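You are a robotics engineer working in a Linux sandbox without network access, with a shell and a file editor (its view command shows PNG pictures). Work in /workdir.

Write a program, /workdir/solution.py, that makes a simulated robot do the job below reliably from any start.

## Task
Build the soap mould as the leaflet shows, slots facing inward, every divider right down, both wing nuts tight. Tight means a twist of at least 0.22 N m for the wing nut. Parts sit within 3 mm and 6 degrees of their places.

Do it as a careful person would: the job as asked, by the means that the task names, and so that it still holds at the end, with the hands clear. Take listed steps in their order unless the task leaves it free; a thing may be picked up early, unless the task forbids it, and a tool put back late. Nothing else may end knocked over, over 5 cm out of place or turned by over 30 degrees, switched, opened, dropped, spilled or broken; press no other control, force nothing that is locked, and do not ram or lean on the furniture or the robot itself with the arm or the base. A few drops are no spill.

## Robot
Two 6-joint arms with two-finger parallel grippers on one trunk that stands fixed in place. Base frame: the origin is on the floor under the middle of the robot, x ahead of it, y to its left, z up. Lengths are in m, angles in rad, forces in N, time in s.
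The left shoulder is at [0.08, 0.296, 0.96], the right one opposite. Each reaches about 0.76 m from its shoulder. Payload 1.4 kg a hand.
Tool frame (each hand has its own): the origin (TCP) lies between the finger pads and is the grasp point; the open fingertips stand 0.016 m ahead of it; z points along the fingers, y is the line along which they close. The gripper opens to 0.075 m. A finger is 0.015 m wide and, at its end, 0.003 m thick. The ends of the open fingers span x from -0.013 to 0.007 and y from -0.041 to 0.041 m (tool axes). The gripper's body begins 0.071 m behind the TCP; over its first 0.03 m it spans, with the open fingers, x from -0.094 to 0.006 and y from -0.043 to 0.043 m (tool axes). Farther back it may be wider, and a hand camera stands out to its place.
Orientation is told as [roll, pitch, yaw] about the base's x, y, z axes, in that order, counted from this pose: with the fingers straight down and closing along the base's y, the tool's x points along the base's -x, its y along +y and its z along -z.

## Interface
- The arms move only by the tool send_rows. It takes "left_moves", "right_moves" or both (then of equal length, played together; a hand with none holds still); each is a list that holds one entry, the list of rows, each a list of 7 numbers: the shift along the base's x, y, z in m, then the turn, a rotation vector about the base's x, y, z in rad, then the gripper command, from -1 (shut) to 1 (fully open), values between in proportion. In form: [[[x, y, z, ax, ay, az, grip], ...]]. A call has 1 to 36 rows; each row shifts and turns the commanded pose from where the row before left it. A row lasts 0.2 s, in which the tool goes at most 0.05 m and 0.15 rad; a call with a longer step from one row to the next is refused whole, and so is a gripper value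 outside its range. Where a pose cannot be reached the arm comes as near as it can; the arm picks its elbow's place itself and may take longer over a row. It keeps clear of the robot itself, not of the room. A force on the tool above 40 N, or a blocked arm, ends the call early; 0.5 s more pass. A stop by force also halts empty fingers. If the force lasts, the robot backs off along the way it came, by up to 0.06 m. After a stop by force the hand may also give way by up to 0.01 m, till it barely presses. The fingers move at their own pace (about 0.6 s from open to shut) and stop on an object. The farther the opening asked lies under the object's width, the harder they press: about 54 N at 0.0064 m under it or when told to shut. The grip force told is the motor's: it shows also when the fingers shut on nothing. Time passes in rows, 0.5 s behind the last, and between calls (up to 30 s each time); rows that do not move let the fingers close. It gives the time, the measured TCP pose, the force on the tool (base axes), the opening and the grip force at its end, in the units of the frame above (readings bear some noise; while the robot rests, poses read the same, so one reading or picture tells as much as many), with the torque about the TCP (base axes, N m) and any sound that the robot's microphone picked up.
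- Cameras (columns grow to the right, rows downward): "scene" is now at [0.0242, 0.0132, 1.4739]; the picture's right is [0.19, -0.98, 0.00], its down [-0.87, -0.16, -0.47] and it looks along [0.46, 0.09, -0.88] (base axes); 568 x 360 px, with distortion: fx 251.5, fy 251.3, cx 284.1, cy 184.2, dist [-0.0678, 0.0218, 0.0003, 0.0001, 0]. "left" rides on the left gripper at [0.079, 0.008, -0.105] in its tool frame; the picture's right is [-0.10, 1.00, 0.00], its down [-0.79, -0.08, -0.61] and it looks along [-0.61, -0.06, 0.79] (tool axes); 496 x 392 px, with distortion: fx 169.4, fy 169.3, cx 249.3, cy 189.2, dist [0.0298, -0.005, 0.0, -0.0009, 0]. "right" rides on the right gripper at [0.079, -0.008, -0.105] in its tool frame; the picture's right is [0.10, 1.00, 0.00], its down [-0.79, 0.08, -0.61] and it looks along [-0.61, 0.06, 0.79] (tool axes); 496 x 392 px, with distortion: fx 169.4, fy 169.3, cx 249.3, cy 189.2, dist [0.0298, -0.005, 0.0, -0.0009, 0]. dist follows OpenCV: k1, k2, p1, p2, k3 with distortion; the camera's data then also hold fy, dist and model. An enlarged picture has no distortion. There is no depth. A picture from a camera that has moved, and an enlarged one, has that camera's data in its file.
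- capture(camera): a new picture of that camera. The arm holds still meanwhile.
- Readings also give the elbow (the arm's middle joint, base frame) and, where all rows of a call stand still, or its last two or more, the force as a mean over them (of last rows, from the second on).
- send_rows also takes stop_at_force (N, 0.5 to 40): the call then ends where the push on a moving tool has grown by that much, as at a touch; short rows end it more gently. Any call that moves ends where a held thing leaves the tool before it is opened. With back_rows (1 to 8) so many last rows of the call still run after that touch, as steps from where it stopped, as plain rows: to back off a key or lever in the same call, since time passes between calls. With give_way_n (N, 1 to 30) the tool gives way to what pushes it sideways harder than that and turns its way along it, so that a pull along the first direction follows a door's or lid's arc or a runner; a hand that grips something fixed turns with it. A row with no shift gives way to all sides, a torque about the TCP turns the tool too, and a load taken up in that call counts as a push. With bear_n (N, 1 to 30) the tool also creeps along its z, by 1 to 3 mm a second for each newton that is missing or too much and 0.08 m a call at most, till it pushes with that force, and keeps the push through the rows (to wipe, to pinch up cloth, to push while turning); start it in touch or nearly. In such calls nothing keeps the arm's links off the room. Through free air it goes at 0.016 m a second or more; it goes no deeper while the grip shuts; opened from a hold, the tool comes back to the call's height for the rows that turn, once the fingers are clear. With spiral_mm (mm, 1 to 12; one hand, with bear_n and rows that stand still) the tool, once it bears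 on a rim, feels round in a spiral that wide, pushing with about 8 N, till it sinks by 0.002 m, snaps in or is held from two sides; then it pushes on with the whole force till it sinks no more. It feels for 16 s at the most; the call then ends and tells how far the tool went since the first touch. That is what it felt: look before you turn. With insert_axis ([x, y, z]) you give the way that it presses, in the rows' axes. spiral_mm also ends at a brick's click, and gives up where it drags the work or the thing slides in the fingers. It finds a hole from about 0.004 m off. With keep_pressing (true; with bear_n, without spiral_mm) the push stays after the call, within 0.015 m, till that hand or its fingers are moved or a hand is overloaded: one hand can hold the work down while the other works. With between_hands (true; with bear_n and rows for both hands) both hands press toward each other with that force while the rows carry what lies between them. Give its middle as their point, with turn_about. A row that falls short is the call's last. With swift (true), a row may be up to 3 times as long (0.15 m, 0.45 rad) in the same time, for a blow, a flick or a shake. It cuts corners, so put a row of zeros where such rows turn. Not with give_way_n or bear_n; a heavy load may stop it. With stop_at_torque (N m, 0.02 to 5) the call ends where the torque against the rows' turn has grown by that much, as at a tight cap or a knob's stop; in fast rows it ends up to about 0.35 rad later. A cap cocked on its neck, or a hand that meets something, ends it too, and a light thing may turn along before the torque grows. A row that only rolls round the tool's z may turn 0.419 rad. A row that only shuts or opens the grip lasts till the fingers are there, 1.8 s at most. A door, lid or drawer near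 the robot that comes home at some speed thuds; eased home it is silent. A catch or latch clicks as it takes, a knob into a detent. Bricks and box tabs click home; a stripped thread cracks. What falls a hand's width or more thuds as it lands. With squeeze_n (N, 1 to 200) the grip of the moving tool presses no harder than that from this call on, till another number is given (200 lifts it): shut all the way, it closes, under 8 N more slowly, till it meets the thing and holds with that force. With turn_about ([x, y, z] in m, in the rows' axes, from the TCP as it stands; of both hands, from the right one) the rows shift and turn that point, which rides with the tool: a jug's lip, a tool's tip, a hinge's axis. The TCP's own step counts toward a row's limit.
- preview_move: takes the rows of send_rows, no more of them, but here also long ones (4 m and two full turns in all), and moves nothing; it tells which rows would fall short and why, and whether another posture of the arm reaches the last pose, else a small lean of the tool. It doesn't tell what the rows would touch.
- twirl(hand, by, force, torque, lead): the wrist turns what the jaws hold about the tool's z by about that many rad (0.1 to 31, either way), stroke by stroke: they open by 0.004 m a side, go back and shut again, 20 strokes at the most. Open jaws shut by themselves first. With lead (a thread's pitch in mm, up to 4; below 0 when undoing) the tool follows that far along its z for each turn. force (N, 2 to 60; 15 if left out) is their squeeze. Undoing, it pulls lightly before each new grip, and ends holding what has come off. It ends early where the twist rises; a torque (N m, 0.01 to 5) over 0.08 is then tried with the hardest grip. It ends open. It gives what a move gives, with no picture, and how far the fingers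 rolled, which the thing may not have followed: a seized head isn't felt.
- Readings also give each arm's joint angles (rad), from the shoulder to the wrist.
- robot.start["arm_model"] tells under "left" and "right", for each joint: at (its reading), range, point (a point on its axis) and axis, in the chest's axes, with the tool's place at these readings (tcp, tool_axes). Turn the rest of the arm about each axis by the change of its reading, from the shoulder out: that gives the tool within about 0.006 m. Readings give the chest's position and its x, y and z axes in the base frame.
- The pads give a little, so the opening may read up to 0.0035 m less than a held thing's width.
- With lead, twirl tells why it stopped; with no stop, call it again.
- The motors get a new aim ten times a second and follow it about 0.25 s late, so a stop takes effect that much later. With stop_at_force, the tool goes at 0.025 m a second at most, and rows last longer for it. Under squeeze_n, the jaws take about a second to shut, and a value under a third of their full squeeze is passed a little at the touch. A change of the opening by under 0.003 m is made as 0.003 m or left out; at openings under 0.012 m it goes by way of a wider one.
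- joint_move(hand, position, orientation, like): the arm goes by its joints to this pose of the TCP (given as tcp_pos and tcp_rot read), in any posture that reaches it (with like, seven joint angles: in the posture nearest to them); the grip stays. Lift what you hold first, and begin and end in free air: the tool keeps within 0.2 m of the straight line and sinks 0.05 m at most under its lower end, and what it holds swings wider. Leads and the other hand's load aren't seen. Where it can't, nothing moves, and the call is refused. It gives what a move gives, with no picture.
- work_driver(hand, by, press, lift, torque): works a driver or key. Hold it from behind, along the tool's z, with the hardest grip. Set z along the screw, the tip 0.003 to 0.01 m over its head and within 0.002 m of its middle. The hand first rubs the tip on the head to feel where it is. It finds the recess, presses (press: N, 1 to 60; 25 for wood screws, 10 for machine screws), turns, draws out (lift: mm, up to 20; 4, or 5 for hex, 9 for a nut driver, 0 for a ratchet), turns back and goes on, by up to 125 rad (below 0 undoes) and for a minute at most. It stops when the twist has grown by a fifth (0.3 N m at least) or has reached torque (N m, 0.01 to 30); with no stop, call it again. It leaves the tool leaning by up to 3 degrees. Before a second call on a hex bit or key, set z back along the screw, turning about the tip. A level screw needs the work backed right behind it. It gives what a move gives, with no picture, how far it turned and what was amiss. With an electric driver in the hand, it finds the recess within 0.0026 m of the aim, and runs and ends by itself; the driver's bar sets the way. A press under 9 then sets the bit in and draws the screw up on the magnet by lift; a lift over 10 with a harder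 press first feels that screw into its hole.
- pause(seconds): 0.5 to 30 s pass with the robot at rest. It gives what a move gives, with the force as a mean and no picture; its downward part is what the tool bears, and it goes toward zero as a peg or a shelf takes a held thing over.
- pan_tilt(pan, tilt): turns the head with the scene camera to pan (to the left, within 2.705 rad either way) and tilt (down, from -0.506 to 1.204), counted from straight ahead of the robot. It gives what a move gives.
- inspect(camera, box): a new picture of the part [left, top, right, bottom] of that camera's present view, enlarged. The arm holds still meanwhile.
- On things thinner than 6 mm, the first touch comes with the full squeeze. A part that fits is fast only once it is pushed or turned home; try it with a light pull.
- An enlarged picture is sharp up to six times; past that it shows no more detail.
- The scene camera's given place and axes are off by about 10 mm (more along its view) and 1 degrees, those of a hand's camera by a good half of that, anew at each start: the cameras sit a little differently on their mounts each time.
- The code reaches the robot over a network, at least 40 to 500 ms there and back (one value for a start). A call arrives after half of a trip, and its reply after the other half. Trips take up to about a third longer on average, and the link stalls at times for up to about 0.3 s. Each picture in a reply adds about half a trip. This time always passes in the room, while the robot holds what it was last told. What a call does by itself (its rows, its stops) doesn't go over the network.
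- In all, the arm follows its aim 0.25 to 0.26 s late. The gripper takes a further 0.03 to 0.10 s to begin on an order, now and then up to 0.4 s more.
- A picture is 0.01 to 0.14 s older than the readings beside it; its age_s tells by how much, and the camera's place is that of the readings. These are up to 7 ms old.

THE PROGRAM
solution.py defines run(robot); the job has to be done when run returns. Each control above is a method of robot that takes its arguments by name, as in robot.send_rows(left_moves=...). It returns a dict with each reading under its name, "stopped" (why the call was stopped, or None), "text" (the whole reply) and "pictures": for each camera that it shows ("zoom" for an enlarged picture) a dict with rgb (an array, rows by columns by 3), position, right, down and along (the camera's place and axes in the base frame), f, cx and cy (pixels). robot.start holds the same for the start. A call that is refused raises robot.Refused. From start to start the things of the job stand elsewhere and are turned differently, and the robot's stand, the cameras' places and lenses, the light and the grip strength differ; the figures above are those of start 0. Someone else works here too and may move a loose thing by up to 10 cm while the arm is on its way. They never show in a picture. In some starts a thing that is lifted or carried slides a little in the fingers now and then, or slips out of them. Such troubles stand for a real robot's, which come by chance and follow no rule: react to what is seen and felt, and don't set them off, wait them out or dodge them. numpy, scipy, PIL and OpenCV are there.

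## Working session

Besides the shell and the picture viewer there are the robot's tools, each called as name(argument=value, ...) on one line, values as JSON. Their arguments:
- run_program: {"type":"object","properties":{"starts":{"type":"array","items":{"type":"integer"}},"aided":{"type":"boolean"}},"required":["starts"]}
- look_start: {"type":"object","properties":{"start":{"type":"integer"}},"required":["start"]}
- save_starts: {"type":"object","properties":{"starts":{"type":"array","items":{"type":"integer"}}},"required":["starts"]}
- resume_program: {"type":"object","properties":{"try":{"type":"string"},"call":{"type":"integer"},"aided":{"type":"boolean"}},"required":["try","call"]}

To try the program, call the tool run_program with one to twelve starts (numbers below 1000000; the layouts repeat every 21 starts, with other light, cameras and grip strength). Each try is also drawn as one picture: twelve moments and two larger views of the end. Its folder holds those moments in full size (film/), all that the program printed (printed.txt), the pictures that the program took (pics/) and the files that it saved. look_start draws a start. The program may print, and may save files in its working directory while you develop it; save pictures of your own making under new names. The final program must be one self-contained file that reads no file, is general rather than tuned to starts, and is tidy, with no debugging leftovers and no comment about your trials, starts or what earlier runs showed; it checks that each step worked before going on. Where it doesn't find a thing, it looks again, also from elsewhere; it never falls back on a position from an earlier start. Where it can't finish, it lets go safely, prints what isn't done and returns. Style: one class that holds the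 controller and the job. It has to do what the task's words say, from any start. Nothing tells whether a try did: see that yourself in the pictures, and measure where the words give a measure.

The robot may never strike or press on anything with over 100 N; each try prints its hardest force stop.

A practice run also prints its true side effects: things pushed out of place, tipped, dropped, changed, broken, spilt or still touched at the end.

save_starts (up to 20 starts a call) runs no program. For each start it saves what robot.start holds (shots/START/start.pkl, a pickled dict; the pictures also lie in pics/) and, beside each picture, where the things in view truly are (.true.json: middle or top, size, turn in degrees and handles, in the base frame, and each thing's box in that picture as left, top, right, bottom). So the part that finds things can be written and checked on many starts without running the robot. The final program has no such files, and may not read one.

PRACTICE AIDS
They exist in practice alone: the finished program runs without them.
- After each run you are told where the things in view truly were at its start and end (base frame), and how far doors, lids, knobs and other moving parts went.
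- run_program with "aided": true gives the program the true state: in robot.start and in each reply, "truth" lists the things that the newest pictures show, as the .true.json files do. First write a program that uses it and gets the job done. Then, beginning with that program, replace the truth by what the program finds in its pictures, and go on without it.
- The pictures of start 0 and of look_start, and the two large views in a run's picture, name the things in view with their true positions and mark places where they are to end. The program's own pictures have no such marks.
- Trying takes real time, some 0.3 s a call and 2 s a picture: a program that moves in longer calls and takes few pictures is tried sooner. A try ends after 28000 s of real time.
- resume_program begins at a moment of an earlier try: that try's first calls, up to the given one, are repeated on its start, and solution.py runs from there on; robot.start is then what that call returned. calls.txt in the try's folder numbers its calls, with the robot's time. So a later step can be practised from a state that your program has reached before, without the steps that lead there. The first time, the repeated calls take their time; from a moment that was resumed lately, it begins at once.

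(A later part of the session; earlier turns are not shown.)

```bash
cd /workdir && cat src/c_vision.py src/d_plan.py
```

```text
# ------------------------------------------------------------------ pictures

def table_colour(image, guess):
    """The colour of the green table top in a picture; a little of it tells only its brightness."""
    r, g, b = np.moveaxis(image / guess, 2, 0)
    table = (r < 1.11 * g) & (b < 1.13 * g) & (g > 0.35)
    if table.mean() > 0.25:
        return np.median(image[table], 0)
    return guess * np.median(g[table]) if table.mean() > 0.05 else guess


def classify(image, table):
    """Flags for each pixel the colours it may have. The table's colour sets the white balance."""
    r, g, b = np.moveaxis((cv2.GaussianBlur(image, (0, 0), 0.6) + 2) / (table + 2) * (0.78, 1, 0.795), 2, 0)
    bright = np.maximum(np.maximum(r, g), b)
    rich = 1 - np.minimum(np.minimum(r, g), b) / bright
    hue = np.arctan2(g - b, r - g) / DEG
    glaring = (image[..., :2].min(2) > 228) & (image[..., 2] < 232)
    green = (hue > 112) & (rich > 0.14) & ~glaring
    grey = (rich < 0.27) & (bright < 0.7) & ~(green & (hue > 122))
    flags = {GREEN: green,
             GREY: cv2.morphologyEx(grey.astype(np.uint8), cv2.MORPH_OPEN, np.ones((5, 5))),
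             WHITE: (rich < 0.17) & (bright > 0.7) & ~green | (image.min(2) > 213),
             PALE: (rich < 0.33) & (bright > 0.7) & ~green,
             LIGHT: (hue > 47) & (hue < 90) & (rich > 0.2) & (rich < 0.64) & (bright > 0.5) | glaring & (rich > 0.15),
             DARK: (hue > 10) & (hue < 49) & (rich > 0.17),
             GOLD: (hue > 47) & (hue < 105) & (rich > 0.57),
             PURPLE: (hue > -100) & (hue < -5) & (rich > 0.12)}
    return sum(mask.astype(np.uint8) * np.uint8(colour) for colour, mask in flags.items())


def make_view(picture, table):
    """An undistorted and labelled picture with its pinhole data; table is a guess at the table's colour."""
    rgb, f, centre = picture["rgb"], picture["f"], np.array([picture["cx"], picture["cy"]], float)
    if "dist" in picture:
        lens = np.array([[f, 0, centre[0]], [0, picture["fy"], centre[1]], [0, 0, 1]])
        ideal = np.array([[f, 0, centre[0]], [0, f, centre[1]], [0, 0, 1]])
        maps = cv2.initUndistortRectifyMap(lens, np.array(picture["dist"], float), None, ideal,
                                           rgb.shape[1::-1], cv2.CV_32FC1)
        rgb = cv2.remap(rgb, *maps, cv2.INTER_LINEAR, borderMode=cv2.BORDER_REPLICATE)
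    image = cv2.GaussianBlur(rgb.astype(np.float32), (0, 0), 0.7)
    axes = Rotation.from_matrix(np.array([picture[k] for k in ("right", "down", "along")]).T).as_matrix()
    table = table_colour(image, table)
    return Record(image=image, table=table, labels=classify(image, table), f=f, centre=centre,
                  size=np.array(rgb.shape[1::-1]), stated=pose(picture["position"], axes))


def project(view, points):
    return view.f * points[..., :2] / points[..., 2:].clip(1e-4) + view.centre


def read_pixels(image, pixels):
    """Interpolated values of a picture at any array of pixel places."""
    flat = pixels.astype(np.float32).reshape(len(pixels), -1, 2)
    mode = cv2.INTER_NEAREST if image.dtype == np.uint8 else cv2.INTER_LINEAR
    values = cv2.remap(image, flat[..., 0], flat[..., 1], mode, borderMode=cv2.BORDER_REPLICATE)
    return values.reshape(pixels.shape[:-1] + image.shape[2:])


def edges_in_sight(shape, frame, scene):
    """The edge points of a shape that the camera sees, and which of them border on another colour.

    frame is the shape's pose and scene a list of (shape, pose), all in the camera's frame.
    """
    eye = inv(frame)[:3, 3]
    sight = unit(eye - shape.at)
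    one, two = (shape.one * sight).sum(1), (shape.two * sight).sum(1)
    rim = (one * two < 0) & shape.convex
    seen = np.where(shape.round, rim, (np.maximum(one, two) > 0.02) | ~shape.convex)
    index = np.flatnonzero(seen & (np.abs((shape.along * sight).sum(1)) < 0.97))
    points = apply(frame, shape.at[index] + 0.15 * MM * shape.out[index])
    across = unit(np.cross(shape.along[index], sight[index]))
    across *= np.where((across * shape.out[index]).sum(1) < 0, -1, 1)[:, None]
    beyond = 3 * apply(frame, shape.at[index] + 1.0 * MM * across)
    hidden, outline = np.zeros(len(index), bool), rim[index] & ~shape.metal[index]
    for other, place in scene:
        back = inv(place)
        hidden |= crossed(other, apply(back, points), back[:3, 3])
        if other.colour == shape.colour:
            outline[outline] = ~crossed(other, apply(back, beyond[outline]), back[:3, 3])
    return index[~hidden], across[~hidden], outline[~hidden]


def search_edges(view, shape, frame, sight, reach, inner_too):
    """Looks across each edge point, up to reach pixels each way, for steps of the right colours."""
    index, across, outline = sight
    points = apply(frame, shape.at[index])
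    pixels = project(view, points)
    ok = (points[:, 2] > 0.02) & (pixels > 4).all(1) & (pixels < view.size - 5).all(1) & (outline | inner_too)
    if not ok.any():
        return None
    index, across, outline, points, pixels = index[ok], across[ok], outline[ok], points[ok], pixels[ok]
    along = unit(project(view, points + 0.1 * MM * shape.along[index] @ frame[:3, :3].T) - pixels)
    normal = along[:, ::-1] * (-1, 1)
    outward = project(view, points + 0.1 * MM * across @ frame[:3, :3].T) - pixels
    normal *= np.sign((normal * outward).sum(1))[:, None]
    steps = np.arange(-reach - 3, reach + 4)
    line = pixels[:, None] + steps[:, None] * normal[:, None]
    profile = sum(read_pixels(view.image, line + k * along[:, None]) for k in (-1.5, 0, 1.5)) / 3
    shade = profile.mean(2, keepdims=True)
    profile += (profile - shade) * 200 / (shade + 20)
    labels = read_pixels(view.labels, line)
    slope = norm(profile[:, 2:] - profile[:, :-2], axis=2)
    before, here, after = slope[:, 1:-3], slope[:, 2:-2], slope[:, 3:-1]
    own = labels & (shape.colour | ALSO_LOOKS.get(shape.colour, 0)) > 0
    grey = (labels & GREY > 0) & ~own
    inner, outer = own[:, :-6] | own[:, 1:-5], labels[:, 6:] & shape.colour > 0
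    covered = grey[:, :-6] | grey[:, 6:]
    right = np.where(outline[:, None], inner & ~outer, inner | outer) & ~covered | shape.metal[index, None]
    weight = np.where((here > before) & (here >= after) & (here > 6) & right, (here / 30).clip(0, 1), 0)
    fine = (0.5 * (before - after) / (before - 2 * here + after).clip(None, -1e-6)).clip(-0.5, 0.5)
    return Record(view=view, index=index, normal=normal, weight=weight, counts=outline & ~covered[:, reach],
                  found=steps[3:-3] + fine + (pixels * normal).sum(1)[:, None])


def narrowing(pixels):
    """Search reaches that close in from an error of so many pixels."""
    return [round(reach) for reach in min(pixels, 50) * 0.62 ** np.arange(6) if reach > 4.5] + [4, 3, 2, 2]


def close_in(views, camera, doubt, bodies, covers, reaches, close):
    """Moves the camera and the bodies until their edges lie on those of the pictures.

    doubt is the covariance of the camera's pose. A body has a shape, a pose, and a slack for each shift and
    turn in its own axes; a held one is posed in the camera's frame, as are the covers, which only hide things.
    Only outlines are sought until the reach is down to close.
    Each body is given its match (the share of its outline found), its support (the points found) and a score.
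    """
    start, rest = camera, [body.pose for body in bodies]
    prior = np.diag(np.concatenate([np.zeros(6)] + [1 / np.square(body.slack) for body in bodies]))
    prior[:6, :6] = inv(doubt)

    def frame_of(body):
        return body.pose if body.held else inv(camera) @ body.pose

    for reach in reaches:
        scene = [(body.shape, frame_of(body)) for body in bodies]
        searches = []
        for k, (shape, frame) in enumerate(scene):
            sight = edges_in_sight(shape, frame, scene + list(covers))
            searches += [(k, s) for view in views if (s := search_edges(view, shape, frame, sight, reach, reach <= close))]
        for _ in range(3):
            drift = np.concatenate([gap(start, camera)] +
                                   [gap(np.eye(4), inv(r) @ body.pose) for r, body in zip(rest, bodies)])
            matrix, pull = prior.copy(), -prior @ drift
            tally = np.zeros((len(bodies), 5))
            for k, s in searches:
                body, frame, rows = bodies[k], frame_of(bodies[k]), np.arange(len(s.index))
                local = body.shape.at[s.index]
                points = apply(frame, local)
                scale = s.view.f / points[:, 2].clip(0.01)
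                noise = np.hypot(max(0.7, reach / 2.5), 0.15 * MM * scale)
                misses = s.found - (project(s.view, points) * s.normal).sum(1)[:, None]
                weights = s.weight * np.exp(-0.5 * (misses / noise[:, None]) ** 2)
                best = weights.argmax(1)
                s.miss, s.trust = misses[rows, best], weights[rows, best]
                good = (s.weight[rows, best] > 0) & (np.abs(s.miss) < 1.5 * noise)
                tally[k] += (good & s.counts).sum(), s.counts.sum(), good.sum(), len(good), (s.trust - 0.3).sum()
                push = np.c_[s.normal, -(s.normal * points[:, :2]).sum(1) * scale / s.view.f] * scale[:, None]
                outer, inner = push @ camera[:3, :3].T, push @ frame[:3, :3]
                s.slopes = np.c_[-outer, -np.cross(points @ camera[:3, :3].T, outer), inner, np.cross(local, inner)]
                s.slopes[:, :6] *= not body.held
                slots = np.r_[0:6, 6 + 6 * k:12 + 6 * k]
                weighted = s.slopes.T * (s.trust / (2 * noise) ** 2)
                matrix[np.ix_(slots, slots)] += weighted @ s.slopes
                pull[slots] += weighted @ s.miss
            step = np.linalg.solve(matrix, pull).reshape(-1, 6)
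            camera = moved(camera, step[0, :3], step[0, 3:])
            for body, change in zip(bodies, step[1:]):
                body.pose = body.pose @ pose(change[:3], turn(change[3:]))
    for body, (found, *counts) in zip(bodies, tally):
        body.outline, body.support, body.edges, body.score = counts
        body.match = found / max(body.outline, 1)
    return Record(camera=camera, bodies=bodies, tally=tally.sum(0), searches=searches)


def fit(views, camera, doubt, bodies, covers=(), reaches=(12, 8, 6, 4, 3, 2, 2)):
    """Closes in by the outlines and, if that leaves many edges out, by all edges. The better result counts."""
    results = []
    for close in (4, np.inf):
        results.append(close_in(views, camera, doubt, [Record(**vars(body)) for body in bodies], covers, reaches, close))
        if results[0].tally[2] > 0.85 * results[0].tally[3]:
            break
    best = max(results, key=lambda result: result.tally[4])
    for body, fitted in zip(bodies, best.bodies):
        vars(body).update(vars(fitted))
    return best


def made_out(bodies):
    """Whether some fitted bodies, taken together, are really in the pictures."""
    support, edges = np.sum([(body.support, body.edges) for body in bodies], 0)
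    outlined = sum((body.match - (0.35 if body.shape.colour == GOLD else 0.55)) * body.outline for body in bodies) > 0
    return support >= 25 and (outlined or support > 0.58 * edges)


def silhouette(view, shape, frame, shrink=1):
    """Mask of the pixels that a shape covers, in the picture reduced by a factor."""
    mask = np.zeros(-(-view.size[::-1] // shrink), np.uint8)
    for corners in shape.solids:
        points = apply(frame, corners)
        if points[:, 2].min() > 0.01:
            pixels = (project(view, points) / shrink).clip(-5000, 5000)
            cv2.fillConvexPoly(mask, cv2.convexHull((8 * pixels).round().astype(np.int32)), 1, shift=3)
    return mask


# ------------------------------------------------------------------ finding things on the table

CELL = 2 * MM
CORNER = np.array([0.1, -0.7])
CELLS = (700, 420)
LAYER, LAYERS = 4 * MM, 18
STEADY = np.diag([2 * MM] * 3 + [0.3 * DEG] * 3) ** 2
ROUGH = np.diag([20 * MM] * 3 + [3.5 * DEG] * 3) ** 2


def map_to_view(view, camera, height):
    """The homography from a level map over the table, whose rows run along x and columns along y, to a view."""
    plane = inv(camera)[:3] @ [[0, CELL, CORNER[0]], [CELL, 0, CORNER[1]], [0, 0, TABLE + height], [0, 0, 1]]
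    return np.array([[view.f, 0, view.centre[0]], [0, view.f, view.centre[1]], [0, 0, 1]]) @ plane


def from_above(view, camera, image, height):
    """A picture of a view laid on a level map."""
    mapping = map_to_view(view, camera, height)
    laid = cv2.warpPerspective(image, mapping, CELLS, flags=cv2.INTER_NEAREST | cv2.WARP_INVERSE_MAP)
    depth = np.add.outer(mapping[2, 1] * np.arange(CELLS[1]), mapping[2, 0] * np.arange(CELLS[0]) + mapping[2, 2])
    return laid * (depth > 0.02)


def disc(diameter):
    size = 2 * round(diameter / CELL / 2) + 1
    return cv2.getStructuringElement(cv2.MORPH_ELLIPSE, (size, size))


def patches(mask):
    """The connected patches of a map, the largest first: their cells' places, and the rectangle round them."""
    count, labels, stats, _ = cv2.connectedComponentsWithStats(mask.astype(np.uint8))
    for index in 1 + np.argsort(-stats[1:, cv2.CC_STAT_AREA]):
        points = np.argwhere(labels == index) * CELL + CORNER
        centre, (length, width), angle = cv2.minAreaRect(points.astype(np.float32))
        yield Record(points=points, centre=centre, length=max(length, width) + CELL, width=min(length, width) + CELL,
                     yaw=angle * DEG + (np.pi / 2 if width > length else 0))


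def spot_base(view, camera):
    """The base as a body posed in the camera's frame, or None."""
    labels = from_above(view, camera, view.labels, 18 * MM)
    wood = cv2.morphologyEx((labels & DARK > 0).astype(np.uint8), cv2.MORPH_CLOSE, disc(8 * MM))
    for patch in patches(cv2.morphologyEx(wood, cv2.MORPH_OPEN, disc(0.05))):
        if 0.2 < patch.length < 0.36 and 0.09 < patch.width < 0.22:
            body = Record(shape=BASE, pose=inv(camera) @ level(*patch.centre, TABLE, patch.yaw), held=True,
                          slack=np.repeat([0.02, 0.06], 3))
            fit([view], np.eye(4), ROUGH, [body], reaches=(36, 24, 16, 10, 6, 4, 3, 2))
            if body.match > 0.8 and body.support > 300:
                return body
    return None


def cells_of(points):
    """Row and column in the map of each point."""
    return tuple(((points[..., :2] - CORNER) / CELL).round().astype(int).clip(0, np.array(CELLS[::-1]) - 1).T)


def footprint(points, margin=0.0):
    """The map's cells that lie under the hull of some points, or within a margin of it."""
    mask = np.zeros(CELLS[::-1], np.uint8)
    rows, columns = cells_of(points)
    cv2.fillConvexPoly(mask, cv2.convexHull(np.c_[columns, rows].astype(np.int32)), 1)
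    return cv2.dilate(mask, disc(2 * margin)) > 0


def carve(shots, known=(), top=None):
    """For each colour, how sure it is that a place over the table has it: a stack of maps, one for each LAYER.

    shots are (view, camera) pairs; what they show of the known things, or beside the table top, is left out.
    """
    colours = (GREEN, WHITE, LIGHT, DARK, GOLD, PURPLE)
    votes = np.zeros((len(colours), LAYERS, *CELLS[::-1]), np.float32)
    for view, camera in shots:
        masks = {colour: view.labels & colour for colour in colours}
        masks[GREEN] = cv2.erode(masks[GREEN], np.ones((3, 3)))
        masks[LIGHT] = cv2.morphologyEx(masks[LIGHT], cv2.MORPH_OPEN, np.ones((3, 3)))
        masks[GOLD] = cv2.dilate(masks[GOLD], np.ones((3, 3)))
        labels = sum(masks.values())
        if top is not None:
            ground = cv2.warpPerspective(top.astype(np.uint8), map_to_view(view, camera, 0), tuple(view.size))
            labels[ground == 0] &= GREEN
        for thing in known:
            hidden = cv2.dilate(silhouette(view, thing.shape, inv(camera) @ thing.pose), np.ones((5, 5)))
            labels[hidden > 0] &= ~np.uint8(thing.shape.colour | GOLD)
        away = np.indices(CELLS[::-1]).T * CELL + CORNER - camera[:2, 3]
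        weight = ((np.square(away).sum(2).T + (camera[2, 3] - TABLE) ** 2) ** -2).astype(np.float32, order="C")
        for layer in range(LAYERS):
            laid = from_above(view, camera, labels, layer * LAYER)
            for count, colour in zip(votes[:, layer], colours):
                cv2.accumulate(weight, count, laid & colour)
    seen = votes.sum(0) + 1e-6
    shares = {colour: count / (0.7 * count + 0.3 * seen + 3 * votes[0]) for colour, count in zip(colours, votes)}
    return shares | {GREEN: votes[0] / seen}


def search(shares, members, allowed, yaws):
    """The place on the table where a group of (shape, pose) fills the carved colours best, and its score."""
    probes = []
    for shape, frame in members:
        chosen = np.flatnonzero(shape.convex & ~shape.round & ~shape.metal & (shape.at[:, 2] < 0.06))
        chosen = chosen[np.linspace(0, len(chosen) - 1, 60 // len(members) + 10).astype(int)]
        for reach, worth in ((-1.5 * MM, 1), (7 * MM, -1)):
            probes.append((shares[shape.colour], apply(frame, shape.at[chosen] + reach * shape.out[chosen]),
                           worth / len(chosen) / len(members)))

    def scores(cells, yaw):
        total = 0
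        for share, points, worth in probes:
            offsets = (points @ turn(UP * yaw).T / (CELL, CELL, LAYER)).round().astype(int)
            index = offsets[:, 2].clip(0, LAYERS - 1) * share[0].size + offsets[:, 0] * CELLS[0] + offsets[:, 1]
            total += worth * share.take(np.add.outer(cells @ (CELLS[0], 1), index), mode="clip").sum(1)
        return total

    def best(cells, angles):
        table = np.array([scores(cells, yaw) for yaw in angles])
        row, column = np.unravel_index(table.argmax(), table.shape)
        return table.max(), cells[column], angles[row]

    cells = 2 * np.argwhere(allowed[::2, ::2])
    if not len(cells):
        return 0, np.eye(4)
    _, cell, yaw = best(cells, yaws)
    score, cell, yaw = best(cell + np.argwhere(np.ones((7, 7))) - 3, yaw + np.arange(-6, 7) * DEG)
    return score, level(*(cell * CELL + CORNER), TABLE, yaw)


def map_table(shots):
    """The cells of the table top, and the leaflet's pose."""
    shares = carve(shots)
    green = cv2.morphologyEx((shares[GREEN][0] > 0.6).astype(np.uint8), cv2.MORPH_OPEN, disc(0.02))
    points = next(patches(green)).points
    far = footprint(points) & footprint(box(0.6, 1, -1, 1, 0, 0))
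    behind = far & (shares[GREEN][0] < 0.3)
    behind[::4] = behind[:, ::4] = False
    leaflet = search(shares, [(LEAFLET, np.eye(4))], behind, np.arange(-120, -59, 4) * DEG)[1]
    top = far.astype(np.uint8)
    top[cells_of(points)] = 1
    top = cv2.morphologyEx(np.pad(top, 60), cv2.MORPH_CLOSE, disc(0.2))[60:-60, 60:-60]
    return cv2.erode(top, disc(0.016)) > 0, leaflet


def locate(shots, top, allowed, known, wanted):
    """Gives each wanted group of parts its likeliest place on the table, and other guesses there.

    A group is a list of parts that keep their places to each other. Returns the groups that were not found.
    """
    known, missing, last = list(known), [], None
    for group in wanted:
        first = group[0]
        if first.shape is not last:
            shares, last = carve(shots, known, top), first.shape
        free = allowed & ~np.any([footprint(apply(k.pose, k.shape.corners), 8 * MM) for k in known], 0)
        layouts = [[rest @ inv(first.pose) @ part.pose for part in group] for rest in first.shape.rests]
        steps = 10 if len(group) > 1 and first.pose[2, 3] else 45  # a group that was seen before keeps its heading
        yaws = yaw_of(first.pose) + np.arange(-steps, steps) * 4 * DEG

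        def guess(frames, cells):
            """Tries the places where the last member's middle may be."""
            middle = apply(frames[-1], group[-1].shape.middle)
            members = [(part.shape, pose(middle * (-1, -1, 0)) @ frame) for part, frame in zip(group, frames)]
            layer = 3 if group[-1].shape is BASE else min(round(middle[2] / LAYER), LAYERS - 1)
            score, place = search(shares, members, cells & (shares[group[-1].shape.colour][layer] > 0.35), yaws)
            return score + 0.1 * (frames is layouts[0]), place @ members[0][1]

        score, place = max((guess(frames, free) for frames in layouts), key=lambda entry: entry[0])
        if score < 0.22:
            missing.append(group)
            continue
        near = free & footprint(apply(place, first.shape.middle)[None], 0.04)
        others = [guess(frames, near) for frames in layouts] if len(group) == 1 else [(score, place)]
        change = place @ inv(first.pose)
        for part in group:
            part.pose = change @ part.pose
        first.guesses = [frame for value, frame in others if value > 0.12]
        DEBUG('located', first.shape.name, np.array([v for v, _ in others]), place[:3, 3] * 1e3, round(yaw_of(place) / DEG))
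        known += group
    return missing
```

run_program(starts=[15,16,17,18,19], aided=true)

```text
start 15: the program ran to its end; ended at 802 s after 450 calls; force stops 0; side effects: none; picture: runs/040_start15/film.png
truly, at the start (base frame, m): mould base middle [0.549, -0.061, 0.784], turned 63.0 degrees; long mould side middle [0.336, 0.362, 0.764], turned -105.0 degrees; short mould end middle [0.342, 0.133, 0.76], turned -170.0 degrees; clamp bar middle [0.366, -0.023, 0.748], turned -26.0 degrees; long mould side middle [0.42, 0.326, 0.764], turned 96.0 degrees; short mould end middle [0.575, 0.177, 0.76], turned -161.0 degrees; clamp bar middle [0.531, 0.339, 0.748], turned 6.0 degrees; long divider middle [0.528, -0.362, 0.764], turned -95.0 degrees; cross divider middle [0.426, -0.353, 0.773], turned -95.0 degrees; cross divider middle [0.46, -0.356, 0.773], turned -95.0 degrees; cross divider middle [0.494, -0.359, 0.773], turned -95.0 degrees; wing nut middle [0.338, -0.265, 0.747], turned 65.0 degrees; wing nut middle [0.359, -0.458, 0.747], turned 131.0 degrees; divider block middle [0.477, -0.358, 0.747], turned -95.0 degrees
truly, at the end (base frame, m): mould base middle [0.368, -0.005, 0.784], turned 88.0 degrees; long mould side middle [0.422, -0.006, 0.778], turned 88.0 degrees; short mould end middle [0.373, 0.087, 0.782], turned 178.0 degrees; clamp bar middle [0.398, -0.541, 0.748], turned -90.0 degrees; long mould side middle [0.315, -0.003, 0.778], turned -92.0 degrees; short mould end middle [0.571, 0.174, 0.76], turned -153.0 degrees; clamp bar middle [0.531, 0.339, 0.748], turned 6.0 degrees; long divider middle [0.528, -0.362, 0.764], turned -95.0 degrees; cross divider middle [0.426, -0.353, 0.773], turned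 -95.0 degrees; cross divider middle [0.46, -0.356, 0.773], turned -95.0 degrees; cross divider middle [0.494, -0.359, 0.773], turned -95.0 degrees; wing nut middle [0.338, -0.265, 0.747], turned 65.0 degrees; wing nut middle [0.359, -0.458, 0.747], turned 131.0 degrees; divider block middle [0.477, -0.358, 0.747], turned -95.0 degrees
ted clamp bar [0.54 0.44 0.5 ] [512. 348. 740.] 95
located short end [0.56 0.16 0.16] [236. 558. 740.] 87
located wing nut [0.62 0.41 0.46] [ 318.68 -261.5   747.57] 75
located wing nut [0.53 0.43 0.37] [ 352.23 -470.88  747.57] 157
  scores [608.]
#89 choose r BASE z1.7 0.98/401 0.99/369 0.98/166 0.86/124 shift [-0.6  0.8  1.1] fix [-2.5 -0.1  0. ]
  scores [616.]
#90 choose r BASE z1.8 0.98/396 0.99/363 0.98/167 0.86/134 shift [-0. -0. -0.] fix [-0. -0. -0.]
== saved stock call 443 t 786.3
  scores [-29. -32. -58. -58. -64. -65.]
#91 choose l END z2.0 0.15/41 shift [ 0.4  1.7 -1.7] fix [0.  0.  0.1]
  scores [-17. -23. -23. -24. -45. -45.]
#92 choose l END z1.9 0.16/67 shift [ 0.4 -2.3  4.9] fix [ 0.1  0.  -0.2]
  scores [-20. -26. -45. -45. -55. -55.]
#93 choose l END z2.8 0.28/51 shift [-12.9  -6.6   2.7] fix [ 0.5 -0.  -0. ]
Setback: the short end is not where it seemed to be.
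  in build > work > fit_in > fetch > examine call 450 t 801.0
== saved trouble call 450 t 801.0
gave up

start 16: the program ran to its end; ended at 1404 s after 775 calls; force stops 0; side effects: none; picture: runs/040_start16/film.png
truly, at the start (base frame, m): mould base middle [0.61, 0.02, 0.784], turned -90.0 degrees; long mould side middle [0.45, 0.303, 0.764], turned 68.0 degrees; short mould end middle [0.706, 0.387, 0.76], turned 99.0 degrees; clamp bar middle [0.467, 0.076, 0.748], turned -160.0 degrees; long mould side middle [0.555, 0.378, 0.764], turned 82.0 degrees; short mould end middle [0.723, 0.175, 0.76], turned 102.0 degrees; clamp bar middle [0.646, 0.31, 0.748], turned -174.0 degrees; long divider middle [0.552, -0.234, 0.764], turned -61.0 degrees; cross divider middle [0.463, -0.283, 0.773], turned -61.0 degrees; cross divider middle [0.493, -0.267, 0.773], turned -61.0 degrees; cross divider middle [0.522, -0.25, 0.773], turned -61.0 degrees; wing nut middle [0.435, -0.101, 0.747], turned 163.0 degrees; wing nut middle [0.387, -0.283, 0.747], turned -32.0 degrees; divider block middle [0.508, -0.259, 0.747], turned -61.0 degrees
truly, at the end (base frame, m): mould base middle [0.465, 0.024, 0.784], turned -89.0 degrees; long mould side middle [0.412, 0.024, 0.778], turned -89.0 degrees; short mould end middle [0.465, 0.116, 0.782], turned -179.0 degrees; clamp bar middle [0.464, 0.134, 0.804], turned -90.0 degrees; long mould side middle [0.519, 0.025, 0.778], turned 91.0 degrees; short mould end middle [0.467, -0.068, 0.782], turned 0.0 degrees; clamp bar middle [0.466, -0.085, 0.804], turned -89.0 degrees; long divider middle [0.466, 0.025, 0.78], turned 91.0 degrees; cross divider middle [0.466, -0.02, 0.789], turned 1.0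 degrees; cross divider middle [0.466, 0.025, 0.789], turned 1.0 degrees; cross divider middle [0.466, 0.069, 0.789], turned 1.0 degrees; wing nut middle [0.425, 0.23, 0.75], turned 179.0 degrees; wing nut middle [0.467, -0.086, 0.829], turned -133.0 degrees; divider block middle [0.505, -0.259, 0.747], turned -62.0 degrees
  scores [1063.]
#187 choose l BASE z1.7 1.00/260 0.92/104 0.96/152 0.95/158 0.93/158 0.98/148 0.94/177 0.60/140 0.98/201 0.93/127 0.93/151 0.92/58 shift [-0.3  0.5  0.8] fix [-0.4  0.2  0.1]
  scores [1070.]
#188 choose l BASE z1.8 1.00/257 0.88/103 0.97/154 0.97/155 0.92/156 0.98/147 0.97/173 0.66/143 0.99/205 0.93/126 0.95/140 1.00/65 shift [ 0.  0. -0.] fix [-0.  0. -0.]
== saved stock call 766 t 1383.8
#189 look l BASE z1.5 1.00/238 0.96/100 0.97/159 0.93/99 0.96/78 1.00/130 0.96/124 1.00/99 1.00/154 0.97/120 0.86/90 1.00/168 shift [-0.9 -0.5 -0.2] fix [-2.   0.1 -0.1]
  watch [195 187 166 166 151 138 138 130 130 158 138 138 125 107 107] [ 0.46 -0.44  1.02]
#190 look l NUT z4.0 1.00/45 1.00/23 0.00/0 0.00/0 0.56/50 0.00/3 1.00/33 0.00/0 0.67/112 1.00/47 0.00/0 0.67/70 shift [ 3.2 -1.8  0.2] fix [-2.1  0.1  0.1]
  nut 8.09 90 width 0.0
Setback: the jaws did not shut on the wing nut.
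  in build > work > fasten > take_nut call 775 t 1404.2
== saved trouble call 775 t 1404.2
gave up

start 17: the program ran to its end; ended at 1192 s after 664 calls; force stops 0; side effects: none; picture: runs/040_start17/film.png
truly, at the start (base frame, m): mould base middle [0.536, -0.064, 0.784], turned -95.0 degrees; long mould side middle [0.319, 0.219, 0.764], turned 104.0 degrees; short mould end middle [0.481, 0.375, 0.76], turned 79.0 degrees; clamp bar middle [0.338, -0.104, 0.748], turned 13.0 degrees; long mould side middle [0.413, 0.275, 0.764], turned 85.0 degrees; short mould end middle [0.55, 0.124, 0.76], turned 30.0 degrees; clamp bar middle [0.707, 0.195, 0.748], turned 165.0 degrees; long divider middle [0.614, -0.374, 0.764], turned -117.0 degrees; cross divider middle [0.524, -0.327, 0.773], turned -117.0 degrees; cross divider middle [0.554, -0.343, 0.773], turned -117.0 degrees; cross divider middle [0.584, -0.358, 0.773], turned -117.0 degrees; wing nut middle [0.383, -0.23, 0.747], turned 127.0 degrees; wing nut middle [0.341, -0.329, 0.747], turned 82.0 degrees; divider block middle [0.569, -0.35, 0.747], turned -117.0 degrees
truly, at the end (base frame, m): mould base middle [0.37, -0.002, 0.784], turned -86.0 degrees; long mould side middle [0.423, 0.002, 0.778], turned 94.0 degrees; short mould end middle [0.365, 0.09, 0.782], turned -176.0 degrees; clamp bar middle [0.377, -0.111, 0.804], turned -86.0 degrees; long mould side middle [0.317, -0.005, 0.778], turned -86.0 degrees; short mould end middle [0.377, -0.094, 0.782], turned 4.0 degrees; clamp bar middle [0.707, 0.195, 0.748], turned 165.0 degrees; long divider middle [0.37, -0.002, 0.78], turned -86.0 degrees; cross divider middle [0.373, -0.046, 0.789], turned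 -176.0 degrees; cross divider middle [0.37, -0.002, 0.789], turned 4.0 degrees; cross divider middle [0.368, 0.043, 0.789], turned 4.0 degrees; wing nut middle [0.383, -0.23, 0.747], turned 127.0 degrees; wing nut middle [0.341, -0.329, 0.747], turned 82.0 degrees; leaflet middle [0.787, -0.131, 0.873], turned -88.0 degrees; divider block middle [0.567, -0.349, 0.747], turned -118.0 degrees
0.34 0.15 0.19] [678. -58. 740.] -46
located wing nut [0.48 0.38 0.31] [ 322.6  -329.83  747.57] 77
located wing nut [0.48 0.37 0.36] [ 376.6  -244.    747.57] 146
  scores [930.]
#159 choose r BASE z1.7 0.98/330 0.98/147 0.87/154 0.89/160 0.61/95 0.98/218 0.98/158 0.98/166 0.98/127 0.95/124 shift [3.2 1.9 0.1] fix [-1.2  0.2  0.2]
  scores [945.]
#160 choose r BASE z1.8 0.98/331 0.97/143 0.88/156 0.90/161 0.65/97 0.97/223 0.98/159 0.98/170 1.00/131 0.86/129 shift [-0.  -0.1 -0. ] fix [-0.1  0.   0. ]
== saved stock call 658 t 1181.5
  scores [-46. -53. -54.]
#161 choose r BAR z2.9 0.00/1 shift [ 9.  12.1  2.6] fix [-0.9 -0.   0.1]
  scores [-42. -55. -57.]
#162 choose r BAR z2.7 0.00/2 shift [ 7.3 10.3  3.6] fix [-1.4 -0.1  0.1]
  scores [-44. -58. -58.]
#163 choose r BAR z3.4 0.00/1 shift [10.2 13.6  1.9] fix [-0.9 -0.   0.1]
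Setback: the clamp bar is not where it seemed to be.
  in build > work > fit_in > fetch > examine call 664 t 1191.7
== saved trouble call 664 t 1191.7
gave up

start 18: the program ran to its end; ended at 907 s after 581 calls; force stops 0; side effects: none; picture: runs/040_start18/film.png
truly, at the start (base frame, m): mould base middle [0.45, 0.005, 0.784], turned -72.0 degrees; long mould side middle [0.241, 0.347, 0.764], turned -108.0 degrees; short mould end middle [0.283, 0.027, 0.76], turned 117.0 degrees; clamp bar middle [0.438, 0.214, 0.748], turned 90.0 degrees; long mould side middle [0.532, 0.401, 0.764], turned 84.0 degrees; short mould end middle [0.348, 0.487, 0.76], turned -119.0 degrees; clamp bar middle [0.373, 0.297, 0.748], turned 136.0 degrees; long divider middle [0.32, -0.295, 0.764], turned -110.0 degrees; cross divider middle [0.224, -0.26, 0.773], turned -110.0 degrees; cross divider middle [0.256, -0.272, 0.773], turned -110.0 degrees; cross divider middle [0.288, -0.283, 0.773], turned -110.0 degrees; wing nut middle [0.271, -0.129, 0.747], turned 160.0 degrees; wing nut middle [0.267, -0.419, 0.747], turned -176.0 degrees; divider block middle [0.272, -0.278, 0.747], turned -110.0 degrees
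truly, at the end (base frame, m): mould base middle [0.349, -0.015, 0.784], turned -97.0 degrees; long mould side middle [0.296, -0.009, 0.778], turned -97.0 degrees; short mould end middle [0.337, -0.106, 0.782], turned -7.0 degrees; clamp bar middle [0.336, -0.125, 0.804], turned 83.0 degrees; long mould side middle [0.402, -0.022, 0.778], turned 83.0 degrees; short mould end middle [0.362, 0.076, 0.782], turned 173.0 degrees; clamp bar middle [0.363, 0.094, 0.804], turned 83.0 degrees; long divider middle [0.349, -0.015, 0.78], turned -98.0 degrees; cross divider middle [0.343, -0.059, 0.789], turned 173.0 degrees; cross divider middle [0.349, -0.015, 0.789], turned 173.0 degrees; cross divider middle [0.356, 0.029, 0.789], turned 173.0 degrees; wing nut middle [0.369, -0.403, 0.75], turned 117.0 degrees; wing nut middle [0.19, -0.417, 0.747], turned -148.0 degrees; divider block middle [0.271, -0.277, 0.747], turned -110.0 degrees
2] [ 209.09 -421.14  747.57] -161
located wing nut [0.4  0.38 0.37] [ 382.37 -388.66  747.57] 94
  scores [1013.]
#148 choose r BASE z1.7 0.76/251 0.96/111 0.90/151 0.93/165 0.83/172 0.96/136 0.89/201 0.88/113 0.99/221 1.00/114 0.61/125 shift [ 0.4 -0.7  1. ] fix [0.2 0.  0.1]
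  scores [1011.]
#149 choose r BASE z1.8 0.76/250 0.93/109 0.90/152 0.92/163 0.79/167 0.95/141 0.88/187 0.87/119 1.00/221 1.00/112 0.80/131 shift [-0.3 -0.2  0. ] fix [ 0.  0. -0.]
== saved stock call 578 t 899.6
  scores [ 69.  69.  48.  -4. -10. -10. -11. -14.]
#150 choose r NUT z4.1 0.86/141 shift [ 4.6  1.1 16. ] fix [-2.3  0.   0. ]
  scores [ 66.  65. -34. -35.]
#151 choose r NUT z6.0 0.74/136 shift [ 0.  -0.   0.1] fix [-0.6  0.  -0. ]
plan wing nut [inf inf] left slop (0, 0) tip [0.   9.32 4.88] tilt [-38, -28] to [ 240.   -540.    742.84] 30
Setback: the wing nut is out of reach.
  in build > work > fasten > start_nut > set_aside > fetch > plan call 581 t 904.2
== saved trouble call 581 t 904.2
gave up

start 19: the program ran to its end; ended at 1158 s after 650 calls; force stops 0; side effects: none; picture: runs/040_start19/film.png
truly, at the start (base frame, m): mould base middle [0.51, 0.016, 0.784], turned -90.0 degrees; long mould side middle [0.55, 0.499, 0.764], turned 163.0 degrees; short mould end middle [0.592, 0.252, 0.76], turned -59.0 degrees; clamp bar middle [0.343, 0.203, 0.748], turned 107.0 degrees; long mould side middle [0.458, 0.317, 0.764], turned 93.0 degrees; short mould end middle [0.319, 0.34, 0.76], turned -137.0 degrees; clamp bar middle [0.699, 0.34, 0.748], turned 44.0 degrees; long divider middle [0.519, -0.288, 0.764], turned -70.0 degrees; cross divider middle [0.423, -0.323, 0.773], turned -70.0 degrees; cross divider middle [0.455, -0.311, 0.773], turned -70.0 degrees; cross divider middle [0.487, -0.3, 0.773], turned -70.0 degrees; wing nut middle [0.361, -0.016, 0.747], turned 110.0 degrees; wing nut middle [0.334, -0.2, 0.747], turned 157.0 degrees; divider block middle [0.471, -0.306, 0.747], turned -70.0 degrees
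truly, at the end (base frame, m): mould base middle [0.367, 0.006, 0.784], turned -89.0 degrees; long mould side middle [0.314, 0.005, 0.778], turned -89.0 degrees; short mould end middle [0.37, -0.086, 0.782], turned 1.0 degrees; clamp bar middle [0.364, 0.117, 0.804], turned 92.0 degrees; long mould side middle [0.421, 0.008, 0.778], turned 91.0 degrees; short mould end middle [0.366, 0.098, 0.782], turned -179.0 degrees; clamp bar middle [0.426, 0.343, 0.748], turned -115.0 degrees; long divider middle [0.368, 0.006, 0.78], turned 91.0 degrees; cross divider middle [0.368, -0.038, 0.789], turned 2.0 degrees; cross divider middle [0.367, 0.007, 0.789], turned 2.0 degrees; cross divider middle [0.367, 0.051, 0.789], turned 2.0 degrees; wing nut middle [0.359, 0.293, 0.75], turned 180.0 degrees; wing nut middle [0.334, -0.2, 0.747], turned 157.0 degrees; divider block middle [0.468, -0.307, 0.747], turned -71.0 degrees
 740.] 155
located wing nut [0.53 0.38 0.39] [ 331.29 -206.42  747.57] 151
located wing nut [0.39 0.35 0.31] [362.01 294.56 747.57] -168
  scores [845.]
#160 choose l BASE z1.6 1.00/185 0.96/142 0.89/100 0.86/114 0.95/162 1.00/230 1.00/162 0.97/154 0.80/116 0.96/133 shift [-0.6  0.1 -2. ] fix [-1.   0.1  0. ]
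  scores [865.]
#161 choose l BASE z1.8 0.99/185 0.96/144 0.91/101 0.92/122 0.94/160 1.00/226 1.00/162 0.97/155 0.89/121 1.00/136 shift [-0.1  0.2 -0. ] fix [-0.4  0.   0. ]
== saved stock call 647 t 1152.3
  scores [102.  50.   7.]
#162 choose l BAR z2.3 0.98/209 shift [1.4 0.7 0. ] fix [ 1.4 -0.3  0. ]
  scores [114.  77.  63.  60.  54.  48.  34.  33.]
#163 choose l BAR z1.8 1.00/214 shift [-0.1 -0.  -0.1] fix [ 0.1 -0.2  0. ]
plan clamp bar [inf inf] left slop (0, 0) tip [ 8.87  0.   23.36] tilt [30, -30] to [369.82 -99.55 796.  ] -179
Setback: the clamp bar is out of reach.
  in build > work > fit_in > fetch > plan call 650 t 1156.8
== saved trouble call 650 t 1156.8
gave up
```

```bash
cd /workdir && cat s.py && for s in 15 16 17 18 19; do echo "=== $s"; grep -n -E "Setback|^  in |LAG" runs/040_start$s/printed.txt | cut -c1-200; done
```

```text
"""compact log: python3 s.py RUN [START] [pattern]"""
import sys,glob,re
for d in sorted(sum((glob.glob(f'runs/{int(r):03d}_start*') for r in (range(int(sys.argv[1].split('-')[0]),int(sys.argv[1].split('-')[-1])+1))),[])):
    L=open(d+'/printed.txt').read().split('\n'); out=[]; tries=0; picks=0; dr=0
    for l in L:
        if l.startswith('  from'): tries+=1
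        if l.startswith('plan'): picks+=1
        if l.startswith('  dragged'): dr+=1
        m=re.match(r'== saved (.*) call (\d+)',l)
        if m:
            out.append(f"{''.join(w[0] for w in m[1].split())}{m[2]}:{picks}p{tries}t"+(f'{dr}d' if dr else '')); tries=picks=dr=0
        if l.startswith(('Setback','  in ','Not done','The mould','gave up','Nothing')) or 'Error' in l: out.append('\n    '+l[:170].replace('build > work > ','')+'\n    '*l.startswith('  in'))
    print(d[5:],' '.join(out))
=== 15
196:  LAG call 331 left [0. 0. 0.] q [-14.  61. -45.  63.   6. -37.] stopped in row 6 (left hand): the held thing left the tool; the commanded pose is now the measured one []
197:Setback: the short end slipped out of the jaws.
198:  in build > work > fit_in > fetch > pick > slide > glide > send call 331 t 610.9
218:Setback: the short end is not where it seemed to be.
219:  in build > work > fit_in > fetch > examine call 370 t 673.4
239:Setback: the short end is not where it seemed to be.
240:  in build > work > fit_in > fetch > examine call 410 t 737.3
260:Setback: the short end is not where it seemed to be.
261:  in build > work > fit_in > fetch > examine call 450 t 801.0
=== 16
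417:Setback: the jaws did not shut on the wing nut.
418:  in build > work > fasten > take_nut call 645 t 1190.3
432:Setback: the jaws did not shut on the wing nut.
433:  in build > work > fasten > take_nut call 688 t 1261.2
447:Setback: the jaws did not shut on the wing nut.
448:  in build > work > fasten > take_nut call 731 t 1332.2
450:  LAG call 735 left [0. 0. 0.] q [-40.  70. -64.  87.   0. -85.] None (row 3: joint 4 at its end (1 is at the shoulder); short by 0.009 m and 0.0 rad)
463:Setback: the jaws did not shut on the wing nut.
464:  in build > work > fasten > take_nut call 775 t 1404.2
=== 17
354:Setback: the jaws did not get round the clamp bar.
355:  in build > work > fit_in > fetch > pick > approach call 547 t 1014.2
373:Setback: the clamp bar is not where it seemed to be.
374:  in build > work > fit_in > fetch > examine call 586 t 1072.8
392:Setback: the clamp bar is not where it seemed to be.
393:  in build > work > fit_in > fetch > examine call 625 t 1132.5
411:Setback: the clamp bar is not where it seemed to be.
412:  in build > work > fit_in > fetch > examine call 664 t 1191.7
=== 18
334:Setback: the wing nut is no longer in its place.
335:  in build > work > fasten > start_nut > set_aside > fetch > pick > approach call 473 t 757.0
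351:Setback: the wing nut is out of reach.
352:  in build > work > fasten > start_nut > set_aside > fetch > plan call 509 t 803.0
368:Setback: the wing nut is out of reach.
369:  in build > work > fasten > start_nut > set_aside > fetch > plan call 545 t 853.0
385:Setback: the wing nut is out of reach.
386:  in build > work > fasten > start_nut > set_aside > fetch > plan call 581 t 904.2
=== 19
20:Setback: the wing nut is not where it seemed to be.
21:  in build > work > bring_base > set_aside > fetch > examine call 74 t 126.7
380:  LAG call 578 left [0. 0. 0.] q [-4. 30.  7. 47. -4. 14.] stopped in row 6 (left hand): the held thing left the tool; the commanded pose is now the measured one []
381:Setback: the clamp bar slipped out of the jaws.
382:  in build > work > fit_in > insert > lower > line_up > travel > glide > send call 578 t 1051.9
399:Setback: the clamp bar is out of reach.
400:  in build > work > fit_in > fetch > plan call 614 t 1103.3
417:Setback: the clamp bar is out of reach.
418:  in build > work > fit_in > fetch > plan call 650 t 1156.8
```

```bash
cd /workdir && sed -n 183,222p runs/040_start15/printed.txt | cut -c1-170; cat st.py lib.py | head -120; ls runs/040_start15/pics | tail -30 | tr '\n' ' '
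```

```text
   change [-0.5 -0.  -0.4 -0.1 -0.4  0. ]
  at [-0.5 -0.  -0.4 -0.1 -0.4  0. ] [ 0.4  0.  -0.5]
== saved short end call 317 t 583.8
  scores [146. 126. -11. -11. -31. -31.]
#75 choose l END z2.6 0.99/228 shift [-0.3  2.6 -0.1] fix [ 4.5 -0.2 -0.1]
  scores [150. 150. 131. 131. 108. 106. 103. 103.]
#76 choose l END z2.3 0.99/229 shift [ 0.2 -0.1  0. ] fix [ 0.3 -0.1  0.1]
plan short end [9.95 8.45] left slop (0, 0) tip [21.79 -0.   40.93] tilt [10, 10] to [390. 300. 740.] 90
  scores [110. 107.  84.  54.  46.  43.  35.]
#77 choose l END z2.0 1.00/166 shift [ 0.4 -0.2 -0.3] fix [ 3.9 -0.2 -0.1]
#78 look l END z3.1 1.00/163 shift [ 0.5 -1.2 -0.1] fix [-0.7 -0.2 -0.1]
  approach miss [-2.1 -1.5 -1.1  0.2 -0.2  0.1] [ 3.3 -1.3 -0.4]
  width 0.0091 0.01
  LAG call 331 left [0. 0. 0.] q [-14.  61. -45.  63.   6. -37.] stopped in row 6 (left hand): the held thing left the tool; the commanded pose is now the measured one []
Setback: the short end slipped out of the jaws.
  in build > work > fit_in > fetch > pick > slide > glide > send call 331 t 610.9
== saved trouble call 331 t 610.9
located base [0.46] [358.6    0.06 740.  ] 88
located divider block [0.46] [ 466.88 -357.56  740.  ] -94
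located clamp bar [0.67 0.48 0.5 ] [ 388. -538.  740.] 180
located clamp bar [0.54 0.43 0.5 ] [512. 346. 740.] -80
located short end [0.53 0.19 0.17] [234. 536. 740.] -93
located wing nut [0.58 0.39 0.44] [ 318.93 -260.7   747.57] 70
located wing nut [0.48 0.39 0.35] [ 346.46 -469.9   747.57] 145
  scores [603.]
#79 choose l BASE z1.7 0.97/295 0.99/368 0.96/168 1.00/145 shift [ 0.7 -2.4  0.1] fix [-0.7 -0.1  0.1]
  scores [581.]
#80 choose l BASE z1.8 0.97/300 0.99/368 0.95/169 1.00/146 shift [-0.  -0.2 -0. ] fix [-0.2 -0.1  0.1]
== saved stock call 364 t 660.0
  scores [-16. -37. -51. -51. -66. -66.]
#81 choose l END z2.7 0.38/57 shift [-6.7 -1.3  3. ] fix [0.3 0.  0. ]
  scores [ -0.  -8. -34. -34. -56. -56.]
#82 choose l END z2.1 0.22/72 shift [0.9 3.5 2.7] fix [ 0.  -0.  -0.1]
  scores [-17. -22. -37. -37. -56. -56.]
#83 choose l END z3.1 0.33/68 shift [-11.3   2.3   2.7] fix [ 0.2 -0.  -0. ]
Setback: the short end is not where it seemed to be.
  in build > work > fit_in > fetch > examine call 370 t 673.4
== saved trouble call 370 t 673.4
located base [0.45] [358.22  -2.03 740.  ] 88
located divider block [0.45] [ 466.81 -358.44  740.  ] -95
"""load a saved state offline: m=load(run,start,call)"""
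import solution as S, numpy as np
from solution import *
def load(run,start,call):
    m=MouldBuilder.__new__(MouldBuilder); d,_=S._U(open(f'/workdir/runs/{run:03d}_start{start}/state{call}.pkl','rb')).load(); vars(m).update(d); return m
import pickle,inspect,glob
for _f in sorted(glob.glob('/workdir/src/[a-d]_*.py')): exec(compile(open(_f).read(),_f,'exec'))
np.set_printoptions(precision=2,suppress=True,linewidth=200)
def white(rgb):
    m=np.median(rgb[300:390,200:300].reshape(-1,3).astype(float),0); return (m[1]/m).astype(np.float32)
def gains_of(st,side): return white(pickle.load(open(f'/workdir/shots/{st}/start.pkl','rb'))['pictures'][side]['rgb'])
def sheet(ims,out,cols=4,sc=1):
    if sc!=1: ims=[cv2.resize(i,None,fx=sc,fy=sc,interpolation=cv2.INTER_AREA) for i in ims]
    cols=min(cols,len(ims))
    h=max(i.shape[0] for i in ims);w=max(i.shape[1] for i in ims); W=np.zeros((h*((len(ims)+cols-1)//cols),w*cols,3),np.uint8)
    for k,i in enumerate(ims): W[(k//cols)*h:(k//cols)*h+i.shape[0],(k%cols)*w:(k%cols)*w+i.shape[1]]=i
    cv2.imwrite(out,W[...,::-1])
COL=np.array([np.mean([c for b,c in enumerate([[0,130,0],[40,40,40],[255,255,255],[240,210,130],[150,60,20],[255,140,0],[150,0,255]]) if k>>b&1] or [[0,160,255]],0) for k in range(128)]).astype(np.uint8)
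def draw(v,scene,covers=(),sc=1,text=None):
    img=cv2.resize(v.image.clip(0,255).astype(np.uint8),None,fx=sc,fy=sc,interpolation=cv2.INTER_CUBIC)
    for S,T in scene:
        k,_,o=edges_in_sight(S,T,list(scene)+list(covers)); X=apply(T,S.at[k]); uv=(project(v,X)+.5)*sc-.5
        for p,oo,z in zip(uv,o,X[:,2]):
            if abs(p).max()<5000 and z>0.01: cv2.circle(img,tuple(int(round(x*8)) for x in p),5,(255,0,0) if oo else (0,80,255),-1,cv2.LINE_AA,3)
    if text: cv2.putText(img,text,(3,12),0,0.45,(255,255,0),1,cv2.LINE_AA)
    return img
def body(shape,T,slack=(1e-5,)*6,held=False): return Record(shape=shape,pose=T,slack=np.array(slack),held=held)
WIDE=np.diag([.02]*3+[.06]*3)**2
def coarse(v,S,T,rng=0.13):
    m=np.where(v.labels&S.colour>0,1,np.where(v.labels&GREY>0,0,-1)).astype(np.float32)
    R=int(v.f*rng); best=None
    for a in np.radians([-6,-3,0,3,6]):
        T1=moved(T,spin=unit(T[:3,3])*a)
        s=silhouette(v,S,T1).astype(np.float32); s=s-0.5*(cv2.dilate(s,np.ones((15,15)))-s)
        c=cv2.matchTemplate(cv2.copyMakeBorder(m,R,R,R,R,cv2.BORDER_CONSTANT,value=0),s,cv2.TM_CCORR)
        _,mx,_,loc=cv2.minMaxLoc(c)
        if best is None or mx>best[0]: best=(mx,T1,np.array(loc)-R)
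    _,T1,d=best; c=np.clip(project(v,T1[:3,3]),0,v.size)
    a=unit(np.r_[(c-v.centre)/v.f,1]);b=unit(np.r_[(c+d-v.centre)/v.f,1])
    return pose(axes=turn(np.cross(a,b)))@T1
def bundle(model,names,sets,par={},iters=4,reaches=(3,2,2),step=2.0,slack=(.02,)*3+(.06,)*3):
    """sets: list of [views,T(cam frame),covers(list or fn)]; model returns dict for make_shape"""
    par={**{k:p.default for k,p in inspect.signature(model).parameters.items()},**par}
    for it in range(iters):
        S=make_shape('x',**model(**par),step=step)
        def pts(m):
            so=m['solids']; P=[so[int(s)][int(a)]*(1-t)+so[int(s)][int(b)]*t for s,a,b,t in S.source]; a=np.arange(16)*np.pi/8
            for z,r,_ in m.get('rings',()): P+=list(np.c_[r*np.cos(a),r*np.sin(a),z+0*a])
            return np.array(P)/1e3
        dP=[(pts(model(**{**par,n:par[n]+0.1}))-S.at)/0.1 for n in names]
        A=np.eye(len(names))*0.5;B=np.zeros(len(names));rs=[]
        for st in sets:
            b=body(S,st[1],slack,True); res=fit(st[0],np.eye(4),WIDE,[b],st[2],reaches); st[1]=b.pose
            if not res.searches: continue
            J=np.vstack([np.c_[s.slopes[:,6:],np.array([(d[s.index]*s.slopes[:,6:9]).sum(1) for d in dP]).T] for _,s in res.searches])
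            R=np.concatenate([s.miss for _,s in res.searches]);W=np.concatenate([s.trust for _,s in res.searches])
            H=(J.T*W)@J;g=(J.T*W)@R; H[:6,:6]+=np.diag(1/np.square(slack))
            G=np.linalg.solve(H[:6,:6],H[:6,6:]); A+=H[6:,6:]-H[6:,:6]@G; B+=g[6:]-G.T@g[:6]; rs.append((np.sqrt((W*R*R).sum()/max(W.sum(),1e-6)),b.match))
        x=np.linalg.solve(A,B)
        for n,d in zip(names,x): par[n]=round(float(par[n]+d),2)
    print({n:par[n] for n in names},np.sqrt(np.diag(inv(A))).round(2)); rs=np.array(rs); print('rms',np.median(rs[:,0]).round(2),'match',np.sort(rs[:,1])[:12])
    return par,make_shape('x',**model(**par))
import json
def loadpic(f):
    d=json.load(open(f[:-4]+'.json')); d['rgb']=cv2.imread(f)[...,::-1].copy(); return d
def lab(v): return Record(**{**vars(v),'image':COL[v.labels]})

def drawres(v,scene,res,sc=2):
    img=cv2.resize(v.image.clip(0,255).astype(np.uint8),None,fx=sc,fy=sc,interpolation=cv2.INTER_CUBIC)
    for k,s in res.searches:
        if s.view is not v: continue
        S,T=scene[k]; uv=(project(v,apply(T,S.at[s.index]))+.5)*sc-.5
        for p,c,t in zip(uv,s.counts,s.trust): cv2.circle(img,tuple(int(round(x*8)) for x in p),6,((0,255,0) if t>.05 else (255,0,0)) if c else ((0,200,255) if t>.05 else (0,0,255)),-1,cv2.LINE_AA,3)
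    return img

def loadshots(n):
    d=pickle.load(open(f'/workdir/data/s{n}.pkl','rb')); out=[]
    for s in d['shots']:
        im=s['image'].astype(np.float32); out.append(Record(side=s['side'],camera=s['camera'],view=Record(image=im,labels=classify(im,table_colour(im,TABLE_GREEN)),f=s['f'],centre=s['centre'],size=np.array(im.shape[1::-1]))))
    return d['base'],out

SHAPES=dict(BASE=BASE,SIDE=SIDE,END=END,SPINE=SPINE,CROSS=CROSS,BAR=BAR,NUT=NUT,BLOCK=BLOCK,LEAFLET=LEAFLET,FLOOR=FLOOR)
class _U(pickle.Unpickler):
    def persistent_load(self,k): return SHAPES[k]
def loaddbg(run,start,k):
    d=_U(open(f'/workdir/runs/{run:03d}_start{start}/dbg/{k:03d}.pkl','rb')).load(); im=d['image'].astype(np.float32)
    d['view']=Record(image=im,labels=classify(im,d.get('table',table_colour(im,TABLE_GREEN))),f=d['f'],centre=d['centre'],size=np.array(im.shape[1::-1]))
    d['covers']=[(jaws(S) if isinstance(S,int) else S,T) for S,T in d['covers']]
    return Record(**d)
def rectify(v,T,xr,zr,y,res=0.2):
    """image of the plane y=const of a part at T (cam frame), mm"""
    X,Z=np.meshgrid(np.arange(*xr,res),np.arange(zr[1],zr[0],-res)); P=np.stack([X,0*X+y,Z],-1)*1e-3
    uv=project(v,apply(T,P)).astype(np.float32); return cv2.remap(v.image,uv[...,0],uv[...,1],cv2.INTER_CUBIC).clip(0,255).astype(np.uint8)
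470_left.json 470_left.png 472_left.json 472_left.png 474_left.json 474_left.png 477_left.json 477_left.png 479_right.json 479_right.png 481_right.json 481_right.png 483_right.json 483_right.png 485_right.json 485_right.png 487_right.json 487_right.png 489_right.json 489_right.png 492_zoom.json 492_zoom.png 493_zoom.json 493_zoom.png 496_zoom.json 496_zoom.png 498_zoom.json 498_zoom.png 500_zoom.json 500_zoom.png 
```

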